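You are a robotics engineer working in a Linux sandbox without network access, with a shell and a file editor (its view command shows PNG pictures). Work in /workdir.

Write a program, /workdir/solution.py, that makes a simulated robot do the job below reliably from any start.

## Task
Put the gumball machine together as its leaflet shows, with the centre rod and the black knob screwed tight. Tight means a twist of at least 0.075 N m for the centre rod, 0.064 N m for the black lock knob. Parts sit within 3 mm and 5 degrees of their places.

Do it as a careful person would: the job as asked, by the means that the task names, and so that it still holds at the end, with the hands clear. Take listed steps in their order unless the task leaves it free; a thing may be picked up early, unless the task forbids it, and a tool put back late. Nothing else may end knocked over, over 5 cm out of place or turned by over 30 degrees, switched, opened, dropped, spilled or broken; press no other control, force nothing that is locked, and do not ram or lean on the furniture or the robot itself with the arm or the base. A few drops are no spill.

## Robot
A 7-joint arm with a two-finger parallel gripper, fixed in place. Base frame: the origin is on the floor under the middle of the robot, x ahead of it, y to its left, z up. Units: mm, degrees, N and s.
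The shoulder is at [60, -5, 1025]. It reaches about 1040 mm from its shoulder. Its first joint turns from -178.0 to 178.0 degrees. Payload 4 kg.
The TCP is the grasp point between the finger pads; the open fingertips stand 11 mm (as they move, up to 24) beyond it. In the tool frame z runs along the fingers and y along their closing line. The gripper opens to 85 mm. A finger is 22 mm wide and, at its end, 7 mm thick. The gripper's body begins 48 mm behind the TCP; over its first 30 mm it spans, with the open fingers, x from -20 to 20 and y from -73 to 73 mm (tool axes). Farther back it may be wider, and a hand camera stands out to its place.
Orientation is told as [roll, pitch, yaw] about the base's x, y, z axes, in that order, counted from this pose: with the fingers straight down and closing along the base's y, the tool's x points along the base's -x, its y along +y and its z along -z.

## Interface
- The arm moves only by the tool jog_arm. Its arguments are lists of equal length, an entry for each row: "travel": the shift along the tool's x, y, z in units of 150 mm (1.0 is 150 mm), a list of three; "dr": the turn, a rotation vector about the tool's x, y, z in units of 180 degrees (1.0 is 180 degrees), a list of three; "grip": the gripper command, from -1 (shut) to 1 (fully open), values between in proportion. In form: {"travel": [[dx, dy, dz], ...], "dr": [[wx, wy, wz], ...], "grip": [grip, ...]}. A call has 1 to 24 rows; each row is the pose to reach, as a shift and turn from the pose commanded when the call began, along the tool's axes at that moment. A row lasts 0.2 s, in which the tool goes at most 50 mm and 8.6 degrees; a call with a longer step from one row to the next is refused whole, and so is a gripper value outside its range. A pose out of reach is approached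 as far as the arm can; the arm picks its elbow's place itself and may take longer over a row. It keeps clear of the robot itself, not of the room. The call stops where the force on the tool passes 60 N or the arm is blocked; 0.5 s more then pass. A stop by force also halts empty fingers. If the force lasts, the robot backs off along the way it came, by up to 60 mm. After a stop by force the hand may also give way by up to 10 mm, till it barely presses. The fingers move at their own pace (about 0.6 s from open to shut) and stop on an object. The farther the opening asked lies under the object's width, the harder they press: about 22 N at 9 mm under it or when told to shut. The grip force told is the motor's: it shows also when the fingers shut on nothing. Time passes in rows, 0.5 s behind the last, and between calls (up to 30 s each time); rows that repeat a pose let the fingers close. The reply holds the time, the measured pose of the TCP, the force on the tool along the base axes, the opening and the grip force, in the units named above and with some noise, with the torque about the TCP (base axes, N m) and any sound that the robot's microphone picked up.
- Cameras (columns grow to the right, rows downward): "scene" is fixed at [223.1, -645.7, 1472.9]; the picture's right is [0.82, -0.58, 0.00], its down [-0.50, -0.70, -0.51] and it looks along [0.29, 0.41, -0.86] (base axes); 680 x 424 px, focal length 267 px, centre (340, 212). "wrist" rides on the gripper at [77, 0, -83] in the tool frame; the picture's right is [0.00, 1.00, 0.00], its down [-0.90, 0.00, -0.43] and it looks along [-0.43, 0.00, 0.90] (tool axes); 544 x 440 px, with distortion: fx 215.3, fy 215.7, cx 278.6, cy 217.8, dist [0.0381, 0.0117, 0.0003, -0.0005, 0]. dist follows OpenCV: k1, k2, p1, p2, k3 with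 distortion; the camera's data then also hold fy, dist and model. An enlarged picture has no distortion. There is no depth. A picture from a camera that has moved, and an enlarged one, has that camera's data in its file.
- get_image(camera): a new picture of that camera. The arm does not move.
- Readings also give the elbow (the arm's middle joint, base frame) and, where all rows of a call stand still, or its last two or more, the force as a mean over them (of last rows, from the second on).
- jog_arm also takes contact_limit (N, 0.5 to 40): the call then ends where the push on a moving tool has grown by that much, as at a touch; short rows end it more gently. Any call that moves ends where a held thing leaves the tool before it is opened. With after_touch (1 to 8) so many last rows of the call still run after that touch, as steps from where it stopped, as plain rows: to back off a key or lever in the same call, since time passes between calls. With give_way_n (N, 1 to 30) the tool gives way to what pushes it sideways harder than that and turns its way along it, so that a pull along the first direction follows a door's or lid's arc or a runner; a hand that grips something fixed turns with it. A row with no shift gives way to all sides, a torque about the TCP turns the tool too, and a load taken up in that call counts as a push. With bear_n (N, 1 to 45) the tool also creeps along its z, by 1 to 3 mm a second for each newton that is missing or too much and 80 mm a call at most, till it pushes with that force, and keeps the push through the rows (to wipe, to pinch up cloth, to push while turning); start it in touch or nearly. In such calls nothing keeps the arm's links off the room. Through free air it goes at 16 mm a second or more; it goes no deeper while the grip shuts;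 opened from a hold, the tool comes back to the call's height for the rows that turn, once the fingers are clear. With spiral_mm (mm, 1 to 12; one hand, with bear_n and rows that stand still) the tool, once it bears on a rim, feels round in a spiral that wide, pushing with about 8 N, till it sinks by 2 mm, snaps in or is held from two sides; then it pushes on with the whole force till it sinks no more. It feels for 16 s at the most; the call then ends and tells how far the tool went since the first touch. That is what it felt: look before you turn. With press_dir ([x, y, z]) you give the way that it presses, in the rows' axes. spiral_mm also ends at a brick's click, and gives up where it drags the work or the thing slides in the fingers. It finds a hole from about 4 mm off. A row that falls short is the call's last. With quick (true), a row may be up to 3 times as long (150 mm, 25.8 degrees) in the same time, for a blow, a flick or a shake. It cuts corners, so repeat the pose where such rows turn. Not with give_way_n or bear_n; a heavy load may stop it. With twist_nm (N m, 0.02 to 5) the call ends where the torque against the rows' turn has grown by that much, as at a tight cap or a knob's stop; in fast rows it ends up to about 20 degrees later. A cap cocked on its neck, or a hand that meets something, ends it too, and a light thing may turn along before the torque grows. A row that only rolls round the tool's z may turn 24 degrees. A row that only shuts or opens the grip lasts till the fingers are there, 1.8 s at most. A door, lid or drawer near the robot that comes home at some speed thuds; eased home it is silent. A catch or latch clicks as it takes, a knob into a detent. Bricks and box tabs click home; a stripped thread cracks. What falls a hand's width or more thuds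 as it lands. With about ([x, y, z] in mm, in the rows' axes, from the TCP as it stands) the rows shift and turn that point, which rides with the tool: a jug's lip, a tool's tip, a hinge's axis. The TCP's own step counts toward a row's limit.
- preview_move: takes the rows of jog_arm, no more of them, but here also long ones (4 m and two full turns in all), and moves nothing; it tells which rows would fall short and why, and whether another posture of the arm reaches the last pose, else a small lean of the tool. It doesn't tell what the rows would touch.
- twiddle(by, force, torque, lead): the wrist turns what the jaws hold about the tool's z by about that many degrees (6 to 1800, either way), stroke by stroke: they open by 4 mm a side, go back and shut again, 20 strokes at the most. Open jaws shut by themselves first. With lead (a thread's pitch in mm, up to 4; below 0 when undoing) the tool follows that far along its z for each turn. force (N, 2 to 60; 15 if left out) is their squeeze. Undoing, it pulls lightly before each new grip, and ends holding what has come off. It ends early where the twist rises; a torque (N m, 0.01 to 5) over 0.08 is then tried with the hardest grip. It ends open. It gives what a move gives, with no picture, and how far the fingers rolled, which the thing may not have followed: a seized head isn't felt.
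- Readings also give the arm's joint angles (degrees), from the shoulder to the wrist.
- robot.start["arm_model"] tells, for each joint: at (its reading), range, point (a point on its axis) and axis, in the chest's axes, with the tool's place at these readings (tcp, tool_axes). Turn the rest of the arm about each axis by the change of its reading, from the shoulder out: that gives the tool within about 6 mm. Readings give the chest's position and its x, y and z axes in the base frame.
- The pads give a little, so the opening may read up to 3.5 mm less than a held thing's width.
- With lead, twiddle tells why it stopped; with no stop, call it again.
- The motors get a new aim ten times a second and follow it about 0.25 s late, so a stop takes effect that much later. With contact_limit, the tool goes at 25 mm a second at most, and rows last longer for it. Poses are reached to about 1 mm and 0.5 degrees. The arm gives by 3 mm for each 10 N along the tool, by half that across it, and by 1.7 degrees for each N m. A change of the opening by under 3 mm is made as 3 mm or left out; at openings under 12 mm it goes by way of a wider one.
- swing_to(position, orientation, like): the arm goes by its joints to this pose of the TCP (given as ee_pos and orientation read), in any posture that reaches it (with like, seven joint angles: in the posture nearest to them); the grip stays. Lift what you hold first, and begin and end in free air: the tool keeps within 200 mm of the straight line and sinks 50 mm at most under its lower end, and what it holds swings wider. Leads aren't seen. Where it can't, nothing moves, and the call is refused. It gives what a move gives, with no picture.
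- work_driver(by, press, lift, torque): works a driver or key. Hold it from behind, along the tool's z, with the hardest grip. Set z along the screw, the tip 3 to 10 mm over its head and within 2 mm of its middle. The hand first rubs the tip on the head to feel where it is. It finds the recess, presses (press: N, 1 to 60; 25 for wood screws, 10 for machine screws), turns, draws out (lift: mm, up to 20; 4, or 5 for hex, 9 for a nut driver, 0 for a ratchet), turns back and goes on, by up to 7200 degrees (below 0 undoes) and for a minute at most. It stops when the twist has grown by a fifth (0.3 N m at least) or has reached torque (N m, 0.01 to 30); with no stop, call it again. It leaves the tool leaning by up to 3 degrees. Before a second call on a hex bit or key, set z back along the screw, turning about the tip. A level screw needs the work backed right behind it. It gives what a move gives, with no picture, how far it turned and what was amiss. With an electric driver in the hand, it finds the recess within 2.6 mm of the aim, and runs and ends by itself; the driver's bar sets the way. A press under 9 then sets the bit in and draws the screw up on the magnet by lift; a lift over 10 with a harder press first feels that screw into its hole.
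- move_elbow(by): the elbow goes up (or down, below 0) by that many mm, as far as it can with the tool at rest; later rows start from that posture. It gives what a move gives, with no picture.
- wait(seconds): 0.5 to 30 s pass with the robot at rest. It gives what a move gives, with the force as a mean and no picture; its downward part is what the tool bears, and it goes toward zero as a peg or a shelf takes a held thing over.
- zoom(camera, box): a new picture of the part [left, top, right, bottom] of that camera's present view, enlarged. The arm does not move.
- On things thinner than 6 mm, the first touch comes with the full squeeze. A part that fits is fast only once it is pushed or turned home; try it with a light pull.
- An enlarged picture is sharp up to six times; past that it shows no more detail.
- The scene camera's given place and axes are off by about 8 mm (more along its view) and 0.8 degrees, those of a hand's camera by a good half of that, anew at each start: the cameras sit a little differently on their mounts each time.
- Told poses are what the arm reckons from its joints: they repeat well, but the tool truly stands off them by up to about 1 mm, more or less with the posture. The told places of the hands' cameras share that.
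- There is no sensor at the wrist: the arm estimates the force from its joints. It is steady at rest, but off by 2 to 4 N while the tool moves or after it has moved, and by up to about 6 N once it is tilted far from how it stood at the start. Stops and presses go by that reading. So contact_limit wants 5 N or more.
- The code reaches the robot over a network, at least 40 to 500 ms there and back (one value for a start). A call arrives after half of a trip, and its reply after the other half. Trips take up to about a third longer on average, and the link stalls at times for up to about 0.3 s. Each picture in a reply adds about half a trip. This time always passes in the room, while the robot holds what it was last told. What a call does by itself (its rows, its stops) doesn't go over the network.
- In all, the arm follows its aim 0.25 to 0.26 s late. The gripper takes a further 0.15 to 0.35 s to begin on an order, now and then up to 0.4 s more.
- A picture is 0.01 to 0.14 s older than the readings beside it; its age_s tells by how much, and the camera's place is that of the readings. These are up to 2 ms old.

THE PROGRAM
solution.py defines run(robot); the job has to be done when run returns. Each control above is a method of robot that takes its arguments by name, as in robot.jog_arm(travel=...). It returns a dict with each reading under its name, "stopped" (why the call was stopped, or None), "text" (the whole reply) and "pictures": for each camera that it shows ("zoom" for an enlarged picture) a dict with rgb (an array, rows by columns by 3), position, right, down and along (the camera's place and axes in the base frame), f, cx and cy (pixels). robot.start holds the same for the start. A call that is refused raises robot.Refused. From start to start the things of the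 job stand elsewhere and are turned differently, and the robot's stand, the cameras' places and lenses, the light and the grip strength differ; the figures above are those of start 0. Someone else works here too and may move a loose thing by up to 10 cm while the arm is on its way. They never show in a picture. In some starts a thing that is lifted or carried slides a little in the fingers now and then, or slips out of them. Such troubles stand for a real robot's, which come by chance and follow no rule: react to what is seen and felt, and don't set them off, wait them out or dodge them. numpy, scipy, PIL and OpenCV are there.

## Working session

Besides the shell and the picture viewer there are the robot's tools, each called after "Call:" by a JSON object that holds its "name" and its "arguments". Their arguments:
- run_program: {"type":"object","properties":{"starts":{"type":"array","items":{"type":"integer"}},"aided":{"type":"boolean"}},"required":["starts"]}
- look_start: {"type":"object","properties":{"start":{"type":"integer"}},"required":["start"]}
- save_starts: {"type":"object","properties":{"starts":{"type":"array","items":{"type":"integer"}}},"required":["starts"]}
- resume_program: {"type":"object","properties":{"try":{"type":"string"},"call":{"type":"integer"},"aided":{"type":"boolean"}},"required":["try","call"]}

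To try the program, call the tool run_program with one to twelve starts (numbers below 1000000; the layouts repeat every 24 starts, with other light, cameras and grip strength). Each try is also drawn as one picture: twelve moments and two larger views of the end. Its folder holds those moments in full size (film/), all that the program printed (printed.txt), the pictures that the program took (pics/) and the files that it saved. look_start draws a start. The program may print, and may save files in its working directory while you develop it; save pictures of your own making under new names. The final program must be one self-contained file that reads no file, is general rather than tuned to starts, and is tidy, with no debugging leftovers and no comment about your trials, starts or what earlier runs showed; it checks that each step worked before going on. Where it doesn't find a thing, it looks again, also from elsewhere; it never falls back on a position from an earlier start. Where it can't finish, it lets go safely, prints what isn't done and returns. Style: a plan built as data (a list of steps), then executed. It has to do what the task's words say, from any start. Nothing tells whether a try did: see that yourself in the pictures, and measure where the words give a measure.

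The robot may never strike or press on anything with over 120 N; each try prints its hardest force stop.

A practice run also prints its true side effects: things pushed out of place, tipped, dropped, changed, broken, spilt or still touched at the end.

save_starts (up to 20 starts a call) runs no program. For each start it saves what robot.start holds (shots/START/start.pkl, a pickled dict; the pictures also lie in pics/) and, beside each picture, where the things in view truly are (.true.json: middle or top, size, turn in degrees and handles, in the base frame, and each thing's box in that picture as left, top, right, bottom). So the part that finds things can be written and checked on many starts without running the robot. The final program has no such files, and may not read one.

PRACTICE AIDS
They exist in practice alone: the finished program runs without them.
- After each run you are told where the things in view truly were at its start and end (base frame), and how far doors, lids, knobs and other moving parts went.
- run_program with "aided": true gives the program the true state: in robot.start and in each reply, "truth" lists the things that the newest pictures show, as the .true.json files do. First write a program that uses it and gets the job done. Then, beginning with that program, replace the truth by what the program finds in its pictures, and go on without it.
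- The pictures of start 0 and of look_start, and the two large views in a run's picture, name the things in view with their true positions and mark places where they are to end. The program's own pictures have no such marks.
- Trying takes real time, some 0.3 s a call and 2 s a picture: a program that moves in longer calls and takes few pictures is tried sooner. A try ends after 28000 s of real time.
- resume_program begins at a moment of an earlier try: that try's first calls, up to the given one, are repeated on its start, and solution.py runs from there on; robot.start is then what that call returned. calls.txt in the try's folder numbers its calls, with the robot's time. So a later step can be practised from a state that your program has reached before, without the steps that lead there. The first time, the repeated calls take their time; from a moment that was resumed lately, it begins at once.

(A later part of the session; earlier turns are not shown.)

```bash
cd /workdir && ls && wc -l src/*.py dev/*.py && cat mk.sh && cat src/a_frames.py src/b_models.py
```

```text
__pycache__
dev
mk.sh
mont.py
pics
runs
shots
solution.py
src
start0
tmp
  110 src/a_frames.py
  300 src/b_models.py
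  327 src/c_vision.py
  141 src/d_arm.py
   85 src/e_room.py
   86 src/f_job.py
   34 dev/dim.py
   22 dev/e1.py
   29 dev/e2.py
   26 dev/e3.py
   29 dev/ld.py
   88 dev/lib0.py
   45 dev/m1.py
   42 dev/m2.py
   23 dev/m3.py
   32 dev/m4.py
   65 dev/meas.py
   14 dev/sheet.py
   13 dev/t1.py
   25 dev/t2.py
   10 dev/t3.py
   21 dev/t4.py
   22 dev/tail.py
 1589 total
#!/bin/sh
cd /workdir; cat src/*.py "$@" > solution.py; python3 -m py_compile solution.py; wc -l solution.py
"""Puts the gumball machine together in the order of its leaflet.

Every part has an edge model that is fitted to pictures of the hand camera: where it lies, how
it sits in the fingers, and whether it has come to rest in its place. Lengths are in mm, angles
in degrees, and a pose is a 4 x 4 matrix.
"""
import itertools
from dataclasses import dataclass
from functools import cached_property, lru_cache

import cv2
import numpy as np
from scipy.spatial.transform import Rotation


class Setback(Exception):
    """Something did not work out; the step may be tried again."""


# ---------------------------------------------------------------------------------- frames

X, Y, Z = np.eye(3)


def length(v):
    return np.sqrt(np.einsum("...i,...i", v, v))


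def unit(v):
    return v / (length(v)[..., None] + 1e-12)


def wrap(angle, period=360):
    return (angle + period / 2) % period - period / 2


def angle_between(a, b):
    return np.degrees(np.arccos(np.clip(unit(a) @ unit(b), -1, 1)))


def bearing(v):
    return np.degrees(np.arctan2(v[1], v[0]))


def toward(angle):
    return np.array([np.cos(np.radians(angle)), np.sin(np.radians(angle)), 0.0])


def shift(offset):
    pose = np.eye(4)
    pose[:3, 3] = offset
    return pose


def turn(rotation, centre=(0, 0, 0)):
    """The turn by a rotation vector about a point."""
    pose = np.eye(4)
    pose[:3, :3] = cv2.Rodrigues(np.radians(np.asarray(rotation, float)))[0]
    pose[:3, 3] = centre - pose[:3, :3] @ centre
    return pose


def standing(place, yaw=0.0):
    return shift(place) @ turn(Z * yaw)


def inverse(pose):
    result = np.eye(4)
    result[:3, :3] = pose[:3, :3].T
    result[:3, 3] = -pose[:3, :3].T @ pose[:3, 3]
    return result


def apply(pose, points):
    points = np.asarray(points, float)
    return cv2.transform(points.reshape(-1, 1, 3), pose[:3]).reshape(points.shape) if points.size else points


def place_of(pose):
    return pose[:3, 3]


def yaw_of(pose):
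    return bearing(pose[:3, 0])


def lean_of(pose):
    return angle_between(pose[:3, 2], Z)


def rotation_of(pose):
    return Rotation.from_matrix(pose[:3, :3]).as_rotvec(degrees=True)


def gap_between(a, b):
    """The distance and the angle between two poses."""
    step = inverse(a) @ b
    return length(place_of(step)), length(rotation_of(step))


def motion(amounts):
    """Three shifts and three turns as a pose."""
    return shift(amounts[:3]) @ turn(amounts[3:])


def hand_pose(place, facing, tilt=0.0):
    """Fingers down with the camera on the side `facing`, the tips tilted toward that side."""
    return standing(place, facing) @ turn(X * 180) @ turn(Y * tilt)


# ---------------------------------------------------------------------------------- shapes

SIGHT_STEPS = np.geomspace(0.8, 220, 56)


def within(points, low, high):
    inside = True
    for axis, (least, most) in enumerate(zip(low, high)):
        inside = inside & (points[..., axis] > least) & (points[..., axis] < most)
    return inside


def line(a, b, spacing=2.5):
    """Points along a straight edge, each with the edge's direction."""
    a, b = np.array(a, float), np.array(b, float)
    count = max(2, round(np.linalg.norm(b - a) / spacing))
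    points = a + (b - a) * ((np.arange(count) + 0.5) / count)[:, None]
    return np.hstack([points, np.tile(unit(b - a), (count, 1))])


def ring(radius, z, x=0.0, y=0.0, span=(0, 360), count=None):
    count = count or int(np.clip(radius * 2.2, 24, 90))
    angles = span[0] + (np.arange(count) + 0.5) / count * (span[1] - span[0])
    out = np.array([toward(angle) for angle in angles])
    return np.hstack([out * radius + (x, y, z), np.cross(Z, out)])


def polygon(corners, spacing=2.5):
    return np.vstack([line(a, b, spacing) for a, b in zip(corners, corners[1:] + corners[:1])])


def rectangle(x0, x1, y0, y1, z, corner=0.0, spacing=2.5):
    a, b, c, d = x0 + corner, x1 - corner, y0 + corner, y1 - corner
    edges = [line((a, y, z), (b, y, z), spacing) for y in (y0, y1)]
    edges += [line((x, c, z), (x, d, z), spacing) for x in (x0, x1)]
    if corner:
        edges += [ring(corner, z, x, y, (90 * k, 90 * k + 90), 3)
                  for k, (x, y) in enumerate([(b, d), (a, d), (a, c), (b, c)])]
    return np.vstack(edges)


def uprights(xs, ys, z0, z1, spacing=2.5):
    return np.vstack([line((x, y, z0), (x, y, z1), spacing) for x in xs for y in ys])


def moved(pose, edges):
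    return np.concatenate([apply(pose, edges[..., :3]), edges[..., 3:] @ pose[:3, :3].T], -1)


def box(x0, x1, y0, y1, z0, z1, corner=0.0):
    """A solid: a box with rounded upright edges; the last entry is the radius of a bore."""
    return ((x0 + x1) / 2, (y0 + y1) / 2, (z0 + z1) / 2,
            abs(x1 - x0) / 2, abs(y1 - y0) / 2, abs(z1 - z0) / 2, corner, 0.0)


def tube(bore, radius, z0, z1):
    return box(-radius, radius, -radius, radius, z0, z1, radius)[:-1] + (bore,)


class Shape:
    """Solids, for room and for what they hide, and the edges that a picture shows of them."""

    def __init__(self, solids, top=(), others=(), pillars=(), ball=None, paint=None, swatch=None,
                 period=0, disc=False, faint=0.36):
        self.solids = np.array(solids, float)
        self.top = np.vstack([np.zeros((0, 6)), *top])        # edges that always show from above
        self.others = np.vstack([np.zeros((0, 6)), *others])
        self.pillars = pillars                                # (radius, z0, z1) of upright cylinders
        self.ball = ball                                      # (radius, z) of a glass sphere
        self.paint = paint                                    # the colour at the swatch's points
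        self.swatch = None if swatch is None else swatch[:, :3]
        self.period = period                                  # the turn after which it looks the same
        self.disc = disc                                      # round, but for some marks
        self.faint = faint                                    # with less support it counts as not seen
        self.low = (self.solids[:, :3] - self.solids[:, 3:6]).min(0)
        self.high = (self.solids[:, :3] + self.solids[:, 3:6]).max(0)
        self.centre = (self.low + self.high) / 2
        self.radius = np.linalg.norm(self.high - self.centre)

    def distance(self, points, cap):
        """How far points lie outside the solids, up to a cap; below zero inside."""
        nearest = np.full(len(points), float(cap))
        reach = max(cap, 0)
        near = np.flatnonzero(within(points, self.low - reach, self.high + reach))
        for x, y, z, dx, dy, dz, corner, bore in self.solids if len(near) else ():
            close = near[abs(points[near, 2] - z) < dz + reach]
            u, v, w = (abs(points[close] - (x, y, z)) - (dx - corner, dy - corner, dz)).T
            side = np.hypot(np.maximum(u, 0), np.maximum(v, 0)) + np.minimum(np.maximum(u, v), 0) - corner
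            if bore:
                side = np.maximum(side, bore - corner - side)
            gap = np.hypot(np.maximum(side, 0), np.maximum(w, 0)) + np.minimum(np.maximum(side, w), 0)
            nearest[close] = np.minimum(nearest[close], gap)
        return nearest

    @cached_property
    def skin(self):
        """Points all over the solids' surface."""
        patches = []
        for x, y, z, dx, dy, dz, corner, _ in self.solids:
            spacing = np.clip(min(dx, dy) / 3, 4, 14)
            rim = rectangle(x - dx, x + dx, y - dy, y + dy, 0, min(corner, dx, dy), spacing)[:, :3]
            if corner == dx:
                rim = ring(dx, 0, x, y, count=max(12, int(6.3 * dx / spacing)))[:, :3]
            elif not corner:
                rim = np.vstack([rim, [(x + a, y + b, 0) for a in (-dx, dx) for b in (-dy, dy)]])
            patches += [rim + Z * level for level in np.linspace(z - dz, z + dz, int(2 * dz / spacing) + 2)]
        return np.vstack(patches)

    def outlines(self, eyes):
        """The edges of the round sides as seen from each of some places."""
        found = [np.zeros((len(eyes), 0, 6))]
        side = unit(np.cross(Z, eyes))[:, None]
        for radius, z0, z1 in self.pillars:
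            axis = line(Z * z0, Z * z1)
            sight = np.maximum(np.linalg.norm(eyes[:, :2], axis=1), radius)[:, None, None]
            sine = radius / sight
            for sign in (1, -1):
                offset = radius * (sign * side * np.sqrt(1 - sine ** 2) + np.cross(side, Z) * sine)
                found.append(axis + np.concatenate([offset, 0 * offset], 2))
        if self.ball:
            radius, z = self.ball
            back = (eyes - Z * z)[:, None]
            sine = radius / np.linalg.norm(back, axis=2, keepdims=True)
            up = np.cross(unit(back), side)
            cos, sin = ring(1, 0, count=90).T[:2, :, None]
            points = Z * z + radius * (unit(back) * sine + (side * cos + up * sin) * np.sqrt(1 - sine ** 2))
            found.append(np.concatenate([points, up * cos - side * sin], 2))
        return np.concatenate(found, 1)

    def edges(self, eye):
        """The edges that the shape itself does not hide from an eye."""
        edges = np.vstack([self.top, self.others, self.outlines(eye[None])[0]])
        return edges if self.ball else edges[~self.hides(edges[:, :3], eye, -0.1)]

    def hides(self, points, eye, margin):
        """Which lines of sight from points to an eye come within a margin of the solids."""
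        sight = eye - points
        closest = np.clip(((self.centre - points) * unit(sight)).sum(1), 0, length(sight))
        hidden = length(points + unit(sight) * closest[:, None] - self.centre) < self.radius
        steps = np.minimum(SIGHT_STEPS + max(margin, 0) * 4, length(sight[hidden])[:, None] - 30)
        samples = points[hidden, None] + unit(sight[hidden])[:, None] * steps[..., None]
        hidden[hidden] = (self.distance(samples.reshape(-1, 3), margin) < margin).reshape(steps.shape).any(1)
        return hidden


def face_plate(height):
    """The solid and the edges of the plate by which a front part slides in the rails."""
    return (box(-29.7, 29.7, -3.7, -0.3, 0.3, height - 0.3),
            rectangle(-29.8, 29.8, -3.8, -0.2, height - 0.2, spacing=1.6),
            np.vstack([uprights((-29.8, 29.8), (-3.8, -0.2), 2, height - 1),
                       rectangle(-29.8, 29.8, -3.8, -0.2, 0.2, spacing=3.5)]))


def body_shape():
    sides = (1, -1)
    return Shape(
        [box(-60, 60, -66, 60, 0, 11, 15), box(-47.5, 47.5, -47.5, 47.5, 11, 93.6, 12), tube(0, 8, 94, 127)]
        + [box(30.6 * s, 37 * s, -57.6, -47, 11, 93) for s in sides]
        + [box(25.2 * s, 30.6 * s, -57.6, -53.3, 11, 93) for s in sides],
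        top=[rectangle(-47.6, 47.6, -47.6, 47.6, 93.9, 12), ring(6.4, 129, count=36), ring(5.3, 129, count=36)]
        + [rectangle(33.2 * s, 37 * s, -57.6, -46.6, 94.4, spacing=1.5) for s in sides]
        + [line((25.4 * s, -57.6, 94.4), (30.4 * s, -57.6, 94.4), 1.2) for s in sides],
        others=[rectangle(-59.4, 59.4, -65.4, 59.4, 11.2, 15, spacing=3.5),
                uprights((-37, -25.2, 25.2, 37), (-57.7,), 14, 92, spacing=5)],
        paint="red", swatch=rectangle(-36, 36, -36, 36, 94, spacing=18), period=360)


def chute_shape():
    plate, plate_top, plate_sides = face_plate(35)
    return Shape(
        [plate, box(-16.2, 16.2, -27.4, -25.6, 1.7, 17.7), box(-16.2, 16.2, -27.4, -4, 1.7, 3.3)]
        + [box(14.7 * s, 16.2 * s, -25.6, -4, 1.7, 19.6) for s in (1, -1)],
        top=[plate_top, rectangle(-16.3, 16.3, -27.4, -25.7, 17.8, spacing=1.8)]
        + [line((x, -25, 19.7), (x, -5, 19.7), 1.8) for x in (-16.3, -14.7, 14.7, 16.3)],
        others=[plate_sides, rectangle(-16.3, 16.3, -27.4, -4, 1.7), uprights((-16.3, 16.3), (-27.4,), 3, 17)],
        paint="plain", swatch=rectangle(-15, 15, -25, -2, 20, spacing=10), period=360)


def coin_shape():
    plate, plate_top, plate_sides = face_plate(47)
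    boss = moved(shift((0, 0, 18)) @ turn(X * 90), ring(14, 8.8))
    return Shape(
        [plate, box(-4.3, 4.3, -27, -9, 3.5, 31.5), box(-10, 10, -8.6, -4, 8, 28)],
        top=[plate_top, rectangle(-4.5, 4.5, -27.2, -9.5, 31.6, 2, spacing=1.8)],
        others=[plate_sides, boss],
        paint="gold", swatch=np.vstack([line((-26, -2, 47), (26, -2, 47), 9), line((0, -24, 32), (0, -12, 32), 4)]),
        period=360)


def wheel_shape():
    pockets = [ring(11.4, 10, *toward(angle)[:2] * 30) for angle in (0, 120, 240)]
    return Shape([tube(8.8, 45.9, 0, 9.9), tube(8.8, 14.9, 10, 20), tube(8.8, 13, 20, 21.9)],
                 top=[ring(46, 10), ring(8.7, 22), ring(13, 22), *pockets],
                 others=[ring(46, 0), ring(15, 20)], paint="light", swatch=ring(43.5, 10, count=12), period=120, disc=True)


def plate_shape():
    springs = [line((27, y + side, 3.7), (42, y + side, 3.7)) for y in (-7, 0, 7) for side in (-1.5, 1.5)]
    return Shape([tube(15.7, 50, 0, 2.5), tube(15.7, 20.4, 2.5, 14.9), box(26, 43, -8, 8, 2.5, 3.5)],
                 top=[ring(50.1, 2.6), ring(15.6, 15), ring(20.5, 15), ring(10.7, 2.7, -31.5, count=48)],
                 others=[ring(20.5, 2.7), *springs], paint="plain", swatch=ring(46, 3, count=12),
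                 period=360, disc=True)


def tray_shape():
    return Shape([box(-118, 118, -158, 158, 0, 3.5, 14)]
                 + [box(112 * s, 119 * s, -150, 150, 0, 11.5) for s in (1, -1)]
                 + [box(-110, 110, 152 * s, 159 * s, 0, 11.5) for s in (1, -1)],
                 top=[rectangle(-119.5, 119.5, -159.5, 159.5, 11.6, 12, spacing=8)],
                 others=[rectangle(-114.5, 114.5, -154.5, 154.5, 11.6, 8, spacing=8)],
                 paint="plain", swatch=rectangle(-105, 105, -145, 145, 4, spacing=40), period=180, faint=0.26)


def leaflet_shape():
    width, height, lean = 212, 303, 29
    sheet = turn(X * (90 - lean))
    slabs = [(z, (z + 20) * np.tan(np.radians(lean))) for z in np.arange(0, 250, 20)]
    return Shape([box(1 - width, width - 1, y + 1, 188, z, z + 20) for z, y in slabs],
                 top=[moved(sheet, line((-width, 0, 0), (width, 0, 0), 6))]
                 + [moved(sheet, line((x, 0, 0), (x, height / 3, 0), 2.5)) for x in (-width, width)],
                 paint="light", swatch=moved(sheet, line((9 - width, 4, 0), (width - 9, 4, 0), 30)),
                 period=360, faint=0.3)


SHAPES = {
    "body": body_shape(),
    "chute": chute_shape(),
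    "coin mechanism": coin_shape(),
    "hopper": Shape([tube(8.8, 53, 0, 3.9), tube(52.8, 55.9, 3.5, 23.9)],
                    top=[ring(56, 24), ring(52.7, 24), ring(8.7, 4, count=36)], others=[ring(56, 3.5)],
                    paint="red", swatch=ring(28, 4, count=12)),
    "dosing wheel": wheel_shape(),
    "brush plate": plate_shape(),
    "centre rod": Shape([tube(0, 3.9, 0, 125), tube(0, 6.9, 10, 14), tube(0, 7.7, 40, 69.8)],
                        top=[ring(3, 126.8, count=16), ring(7.85, 69.9)],
                        others=[ring(7.85, 39.9), ring(7, 14.1), ring(4, 113.5, count=16), ring(4, 70, count=16)],
                        pillars=[(4, 72, 123), (8.15, 41, 69), (4, 15, 38), (4, 2, 9)],
                        paint="plain", swatch=line(Z * 42, Z * 66, 6), faint=0.33),
    "globe": Shape([tube(46, 49, 0, 10), tube(48, 57, 10, 24), tube(56, 61, 24, 62), tube(50, 58, 62, 76),
                    tube(38, 50, 76, 86), tube(27, 42, 86, 92), tube(26.4, 29, 92, 104)],
                   top=[ring(26.4, 103.8), ring(26.4, 91.7)], ball=(60.9, 44), faint=0.27),
    "lid": Shape([tube(4.8, 24, 0, 8), tube(4.8, 34.8, 8, 9.9), tube(4.8, 24, 10, 14), tube(4.8, 12.9, 14, 25.9)],
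                 top=[ring(35, 10), ring(13, 26), ring(4.7, 26)], others=[ring(13, 17)],
                 paint="red", swatch=ring(26, 14, count=12)),
    "knob": Shape([tube(0, 14.1, 0, 14.4), tube(0, 9, 14, 17.5)],
                  top=[ring(14.3, 14.5, count=48)], others=[ring(14.3, 0.2, count=48)], pillars=[(14.5, 1, 14)],
                  paint="dark", swatch=ring(10, 16, count=10)),
    "first tray": tray_shape(),
    "second tray": tray_shape(),
    "leaflet": leaflet_shape(),
}


def finger_length(opening):
    """How far the fingertips stand beyond the TCP; they swing forward as they close."""
    return np.sqrt(57.15 ** 2 - (opening / 2 - 5) ** 2) - 32.9


@lru_cache(maxsize=None)
def hand_shape(opening):
    half, tip = opening / 2, finger_length(opening)
    solids = [box(-20, 20, -64, 64, -78, -48), box(-38, 38, -45, 45, -140, -78, 30), tube(0, 48, -310, -135),
              box(56, 100, -23, 23, -112, -75), box(38, 85, -48, 48, -175, -112)]
    for side in (1, -1):
        solids += [box(-11, 11, side * half, side * (half + 7.5), tip - 20, tip),
                   box(-11, 11, side * half, side * (half + 13), tip - 38, tip - 20),
                   box(-14, 14, side * (half + 2), side * (half + 31), tip - 56, tip - 38),
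                   box(-20, 20, side * half * 0.6, side * (half + 16), -48, tip - 40),
                   box(-14, 14, side * half, side * (0.55 * half + 50), -48, tip - 52)]
    return Shape(solids)




@dataclass
class Thing:
    shape: Shape
    pose: np.ndarray

    @property
    def middle(self):
        return apply(self.pose, self.shape.centre)

    def room_to(self, other, cap):
        """How far the other thing is away, up to a cap; below zero where they overlap."""
        if length(self.middle - other.middle) > self.shape.radius + other.shape.radius + cap:
            return cap
        return min(two.shape.distance(apply(inverse(two.pose) @ one.pose, one.shape.skin), cap).min()
                   for one, two in ((self, other), (other, self)))

    def covers(self, points):
        """Which points lie over or under its footprint."""
        local = apply(inverse(self.pose), points)[:, :2]
        if self.shape.period and not self.shape.disc:
            return within(local, self.shape.low[:2], self.shape.high[:2])
        return length(local) < self.shape.high[0]

    @property
    def bottom(self):
        return apply(self.pose, self.shape.skin)[:, 2].min()
```

```bash
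cd /workdir && cat src/c_vision.py
```

```text
# -------------------------------------------------------------------------------- pictures

DIRECTIONS = 12
SLACKS = (2, 5, 9)


def camera_pose(picture):
    pose = shift(picture["position"])
    axes = np.transpose([picture["right"], picture["down"], picture["along"]])
    pose[:3, :3] = Rotation.from_matrix(axes).as_matrix()
    return pose


class View:
    """A picture without distortion, with its camera's pose and the hand's pose and opening."""

    def __init__(self, picture, camera, tool=None, opening=None):
        self.rgb = np.asarray(picture["rgb"])
        self.lens = np.array([[picture["f"], 0, picture["cx"] - 0.5],
                              [0, picture.get("fy", picture["f"]), picture["cy"] - 0.5], [0, 0, 1]])
        self.camera, self.tool, self.opening = camera, tool, opening
        self.size = np.array(self.rgb.shape[1::-1])
        self.spread = {}

    @property
    def eye(self):
        return place_of(self.camera)

    def project(self, points):
        matrix = self.lens @ inverse(self.camera)[:3]
        pixels = cv2.perspectiveTransform(points.reshape(-1, 1, 3), matrix) if points.size else points
        return pixels.reshape(*points.shape[:-1], 2)

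    def onto_level(self, pixels, z):
        """Where the pixels' lines of sight meet a level plane."""
        rays = np.c_[pixels, np.ones(len(pixels))] @ (self.camera[:3, :3] @ np.linalg.inv(self.lens)).T
        return self.eye + rays * ((z - self.eye[2]) / np.minimum(rays[:, 2], -1e-3))[:, None]

    def shows(self, pixels):
        return within(pixels, (3, 3), self.size - 6)

    def scale(self, point):
        """Pixels to the mm at a point."""
        return self.lens[0, 0] / max(apply(inverse(self.camera), point)[2], 1)

    def trace(self, edges):
        """The pixels of edge points and the edges' normals there."""
        pixels = self.project(edges[..., :3])
        along = unit(self.project(edges[..., :3] + 0.1 * edges[..., 3:]) - pixels)
        return pixels, along[..., ::-1] * (1, -1)

    def look_up(self, picture, pixels, outside, layer=0):
        """The values of a picture, or of layers of one, at pixels."""
        width, height = self.size
        column, row = np.moveaxis((pixels + 0.5).astype(np.int32), -1, 0)
        return np.where(self.shows(pixels), picture.take((layer * height + row) * width + column, mode="clip"), outside)

    @cached_property
    def tone(self):
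        return cv2.GaussianBlur(np.sqrt(self.rgb.astype(np.float32)) * 16, (0, 0), 0.9)

    @cached_property
    def contrast(self):
        """For each direction of the normal and each pixel, how clearly a sharp edge passes (0 to 255)."""
        gx, gy = (cv2.Sobel(self.tone, cv2.CV_32F, *order, scale=1 / 8) for order in ((1, 0), (0, 1)))
        xx, yy, xy = (cv2.GaussianBlur(np.einsum("ijk,ijk->ij", a, b), (0, 0), 0.8)
                      for a, b in ((gx, gx), (gy, gy), (gx, gy)))
        slope = np.sqrt(np.hypot(xx - yy, 2 * xy))
        ridge = np.maximum(slope - 0.8 * cv2.GaussianBlur(slope, (0, 0), 3), 0)
        strength = (255 * ridge / (ridge + 2.5 * np.median(slope) + 0.3)).astype(np.uint8)
        angle = (np.degrees(np.arctan2(2 * xy, xx - yy)) % 360 / 2).astype(np.uint8)
        match = np.cos(np.radians(np.arange(256) + 0.5 - np.arange(0, 180, 180 / DIRECTIONS)[:, None])) ** 16
        return [cv2.multiply(strength, cv2.LUT(angle, table), scale=1 / 255) for table in (255 * match).astype(np.uint8)]

    def evidence(self, pixels, normals, slack):
        """How clearly (0 to 1) an edge of the right direction passes within `slack` pixels of each pixel."""
        slack = min(SLACKS, key=lambda known: abs(known - slack))
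        if slack not in self.spread:
            disc = cv2.getStructuringElement(cv2.MORPH_ELLIPSE, (slack // 2 * 2 + 1,) * 2)
            self.spread[slack] = np.array([cv2.GaussianBlur(cv2.dilate(layer, disc), (0, 0), slack / 2.5)
                                           for layer in self.contrast])
        angle = np.arctan2(normals[..., 1], normals[..., 0], dtype=np.float32)
        layer = (angle * (DIRECTIONS / np.pi) + DIRECTIONS + 0.5).astype(np.int32) % DIRECTIONS
        return self.look_up(self.spread[slack], pixels, 0, layer) / np.float32(255)

    def offsets(self, pixels, normals, reach):
        """How far along its normal the best edge lies from each pixel, and how much it counts."""
        steps = np.arange(-reach - 1, reach + 1.01, 0.5)
        along = normals[:, ::-1] * (1, -1)
        profile = 0
        for aside in (-3, -1.5, 0, 1.5, 3):
            grid = ((pixels + along * aside)[:, None] + normals[:, None] * steps[:, None]).astype(np.float32)
            profile = profile + cv2.remap(self.tone, grid, None, cv2.INTER_LINEAR, borderMode=cv2.BORDER_REPLICATE) / 5
        slope = length(profile[:, 2:] - profile[:, :-2])
        left, middle, right, steps = slope[:, :-2], slope[:, 1:-1], slope[:, 2:], steps[2:-2]
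        merit = np.sqrt(middle) * ((middle >= left) & (middle >= right)) * np.exp(-(steps / reach) ** 2)
        best = np.arange(len(pixels)), merit.argmax(1)
        left, middle, right = left[best], middle[best], right[best]
        fraction = np.clip((right - left) / (4 * middle - 2 * left - 2 * right + 1e-6), -0.5, 0.5)
        weight = (merit[best] > 0) * middle ** 2 / (middle ** 2 + (2.5 * self.grain) ** 2)
        return steps[best[1]] + fraction / 2, weight * self.shows(pixels)

    @cached_property
    def grain(self):
        return float(np.median(length(np.diff(self.tone[::3], axis=1)))) + 0.15

    @cached_property
    def paints(self):
        colour = cv2.GaussianBlur(self.rgb.astype(np.float32), (0, 0), 0.8) + 4
        red, green, blue = colour.transpose(2, 0, 1)
        value = (red + green + blue) / 3
        around = cv2.resize(cv2.medianBlur(cv2.resize(value.astype(np.uint8), (68, 55)), 31), self.size) + 1.0
        span = np.maximum.reduce([red, green, blue]) - np.minimum.reduce([red, green, blue])
        return {"red": (red > 1.45 * green) & (red > 1.45 * blue) & (green < 1.35 * blue),
                "gold": (red > 1.4 * blue) & (green > 1.3 * blue) & (green > 0.55 * red) & (red > 0.97 * green),
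                "light": (span < 0.45 * value) & (value > 0.9 * around),
                "dark": value < 0.8 * around, "plain": span < 0.3 * value}

    def painted(self, points, paint):
        """Which of the points have a colour; those outside the picture count half."""
        return self.look_up(self.paints[paint], self.project(points), 0.5)


@dataclass
class Fit:
    pose: np.ndarray
    support: float      # how well the edges in view agree with the pictures, 0 to 1
    seen: float         # the share of the edges that is in view


def edges_in_view(shape, pose, view, blinds=()):
    """The shape's edges that a view shows past the hand and other things, and their share."""
    edges = moved(pose, shape.edges(apply(inverse(pose), view.eye)))
    count = len(edges)
    edges = edges[view.shows(view.project(edges[:, :3]))]
    if view.tool is not None:
        blinds = [*blinds, (hand_shape(round(view.opening)), view.tool, 0.4)]
    for blind, where, margin in blinds:
        back = inverse(where)
        edges = edges[~blind.hides(apply(back, edges[:, :3]), apply(back, view.eye), margin)]
    return edges, len(edges) / max(count, 1)


def pixel_rates(view, points, axes):
    """How the points' pixels move with the six small motions in the frame `axes`."""
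    pixels, back = view.project(points), inverse(axes)
    return np.stack([view.project(apply(axes @ motion(0.01 * step) @ back, points)) - pixels
                     for step in np.eye(6)], 2) / 0.01


def search(sights, axes, spread, count=3):
    """The best few distinct motions within `spread` that lay the edges onto the pictures' edges."""
    free = spread > 0
    random = np.random.default_rng(0)
    traces = []
    for view, edges in sights:
        edges = edges[::len(edges) * len(sights) // 240 + 1]
        traces.append((view, *view.trace(edges), pixel_rates(view, edges[:, :3], axes)))
    sway = np.sqrt(np.mean(np.vstack([(rates ** 2).sum(1) for *_, rates in traces]), 0)) + 1e-6

    def best_around(centre, ranges, tries):
        pixels = np.maximum(ranges * sway, 1)[free]
        slack = max(1, 1.3 * (np.prod(2 * pixels) / tries) ** (1 / free.sum()))
        amounts = centre + np.vstack([np.zeros(6), random.uniform(-1, 1, (tries, 6)) * ranges])
        scores = sum(view.evidence(at + (amounts @ rates.reshape(-1, 6).T).reshape(-1, *at.shape), normals, slack).sum(1)
                     for view, at, normals, rates in traces)
        return amounts[np.argsort(-scores)], min(slack, 9)

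    ranked, slack = best_around(np.zeros(6), spread, 3000)
    found = []
    while len(ranked) and len(found) < count:
        near = np.minimum(spread, 2 * slack / sway)
        found.append(best_around(ranked[0], near, 800)[0][0])
        ranked = ranked[(abs(ranked - ranked[0]) * sway).max(1) > 2.5 * slack]
    return found


def misfit(view, edges, reach):
    """The edges' normals in the picture, their offsets from its edges, and robust weights."""
    pixels, normals = view.trace(edges)
    offsets, weights = view.offsets(pixels, normals, reach)
    return normals, offsets, weights / (1 + (offsets / (reach / 3.5)) ** 2)


def settle(sights, axes, spread):
    """The small motion that lays the edges exactly onto the pictures' edges."""
    total = np.eye(4)
    stiffness = np.diag(1 / np.maximum(spread, 1e-4) ** 2)
    for reach in (5, 4, 3, 3, 2, 2, 2):
        left, right = stiffness.copy(), np.zeros(6)
        for view, edges in sights:
            edges = moved(total, edges)
            normals, offsets, weights = misfit(view, edges, reach)
            rates = np.einsum("mi,mij->mj", normals, pixel_rates(view, edges[:, :3], axes))
            left += (rates.T * weights) @ rates / 4
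            right += (rates.T * weights) @ offsets / 4
        total = axes @ motion(np.linalg.solve(left, right)) @ inverse(axes) @ total
    return total


def judge(shape, pose, views, blinds=(), slack=2):
    scores, shares, colours = [np.zeros(0)], [0.0], []
    for view in views:
        edges, share = edges_in_view(shape, pose, view, blinds)
        if len(edges) > 10:
            scores.append(view.evidence(*view.trace(edges), slack))
            shares.append(share)
            if shape.paint:
                colours.append(view.painted(apply(pose, shape.swatch), shape.paint).mean())
    scores = np.concatenate(scores)
    colour = min(1, 0.3 + 1.4 * np.mean(colours)) if colours else 1
    return Fit(pose, float(scores.mean() * colour) if len(scores) else 0.0, max(shares))


def fit(shape, pose, views, spread, blinds=(), axes=None, give=None):
    """Fits a shape near a pose.

    `spread` is the range searched for the three shifts and three turns in the frame `axes` (the
    base's axes at the shape's middle, if none is given); `give` lets others yield a little too.
    """
    def sights_at(where):
        sights = [(view, edges_in_view(shape, where, view, blinds)[0]) for view in views]
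        return [(view, edges) for view, edges in sights if len(edges) > 10]

    spread = np.array(spread, float)
    loose = spread if give is None else np.maximum(spread, give)
    axes = shift(apply(pose, shape.centre)) if axes is None else axes
    best = Fit(pose, 0.0, 0.0)
    sights = sights_at(pose)
    for amounts in search(sights, axes, spread) if sights else ():
        guess = axes @ motion(amounts) @ inverse(axes) @ pose
        for _ in range(2):
            guess = settle(sights_at(guess), axes, loose) @ guess
        best = max(best, judge(shape, guess, views, blinds), key=lambda found: found.support)
    return best


def best_turned(shape, pose, views, step, blinds=()):
    """The pose, turned about its own axis by that multiple of a step at which it looks right."""
    turned = [pose @ turn(Z * yaw) for yaw in np.arange(0, shape.period, step)]
    return max(turned, key=lambda pose: judge(shape, pose, views, blinds, 5).support)


def scan(shape, rest, view, taken=(), count=4):
    """The likeliest poses in a view, with their scores, of a shape that lies like `rest` anywhere.

    Places within the `taken` things are left out.
    """
    def scores(pose, shifts, samples):
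        outlines = shape.outlines(apply(inverse(pose), view.eye - shifts))
        chosen = np.linspace(0, len(shape.top) + outlines.shape[1] - 1, samples).astype(int)
        top = moved(pose, shape.top[chosen[chosen < len(shape.top)]])
        edges = np.concatenate([np.broadcast_to(top, (len(shifts), *top.shape)),
                                moved(pose, outlines[:, chosen[len(top):] - len(shape.top)])], 1)
        edges[..., :3] += shifts[:, None]
        return view.evidence(*view.trace(edges), stride + 1).mean(1)

    stride = 4 if shape.radius < 150 else 8
    anchor = apply(rest, shape.top[:, :3].mean(0))
    grid = np.mgrid[2:view.size[0]:stride, 2:view.size[1]:stride].reshape(2, -1).T
    if shape.radius < 40:
        busy = cv2.blur(np.max(view.contrast, 0), (int(shape.radius * view.scale(anchor)) + 3,) * 2)
        busy = view.look_up(busy, grid, 0)
        grid = grid[busy > np.quantile(busy, 0.6)]
    spots = view.onto_level(grid, anchor[2])
    spots = spots[length((spots - SHOULDER)[:, :2]) < 1150]
    for thing in taken:
        spots = spots[~thing.covers(spots)]
    yaws = [0] if shape.disc or not shape.period else np.arange(0, shape.period, np.clip(400 / shape.radius, 4, 10))
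    found = []
    for yaw in yaws:
        pose, shifts = turn(Z * yaw, anchor) @ rest, spots - anchor
        colour = np.ones(len(shifts))
        if shape.paint:
            swatch = apply(pose, shape.swatch[::len(shape.swatch) // 8 + 1])
            colour = view.painted(swatch + shifts[:, None], shape.paint).mean(1)
        shifts, weight = shifts[colour > 0.3], np.minimum(1, 0.3 + colour[colour > 0.3])
        for samples, kept in ((48, 600), (160, 60)) if len(yaws) == 1 else ((16, 700), (40, 100), (120, 5)):
            merit = weight * np.concatenate([scores(pose, some, samples)
                                             for some in np.array_split(shifts, len(shifts) // 1000 + 1)])
            best = np.argsort(-merit)[:kept]
            shifts, weight, merit = shifts[best], weight[best], merit[best]
        found += [(score, shift(offset) @ pose) for score, offset in zip(merit, shifts)]
    return distinct(shape, found, count)


def distinct(shape, found, count):
    """The best few of some scored poses, without those that repeat a better one."""
    kept = []
    for score, pose in sorted(found, key=lambda entry: -entry[0]):
        if all(length(apply(pose, shape.centre) - apply(other, shape.centre)) > max(10, shape.radius / 4)
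               or not shape.disc and abs(wrap(yaw_of(pose) - yaw_of(other), shape.period or 1)) > 25
               for _, other in kept):
            kept.append((score, pose))
            if len(kept) == count:
                break
    return kept


def calibrate(shape, poses, views, mount):
    """The camera's pose on the hand, and the shape's pose, at which all views agree.

    `poses` are the shape's poses as fitted to each view alone with the present `mount`.
    """
    marks = []
    for pose, view in zip(poses, views):
        edges = edges_in_view(shape, pose, view)[0]
        normals, offsets, weights = misfit(view, edges, 2)
        pixels = view.project(edges[:, :3]) + normals * offsets[:, None]
        marks.append((apply(inverse(pose), edges[:, :3]), pixels, normals, np.sqrt(weights)))

    def errors(amounts):
        pose = poses[0] @ motion(amounts[6:])
        for view in views:
            view.camera = view.tool @ mount @ motion(amounts[:6])
        return np.concatenate([((view.project(apply(pose, points)) - pixels) * normals).sum(1) * weights
                               for view, (points, pixels, normals, weights) in zip(views, marks)])

    amounts = np.zeros(12)
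    stiffness = np.diag([0.1] * 3 + [10] * 3 + [0] * 3 + [1e6, 1e6, 0])
    for _ in range(6):
        now = errors(amounts)
        rates = np.array([(errors(amounts + 0.01 * step) - now) / 0.01 for step in np.eye(12)])
        amounts -= np.linalg.solve(rates @ rates.T + stiffness, rates @ now + stiffness @ amounts)
    return mount @ motion(amounts[:6]), poses[0] @ motion(amounts[6:]), np.sqrt(np.mean(errors(amounts) ** 2))
```

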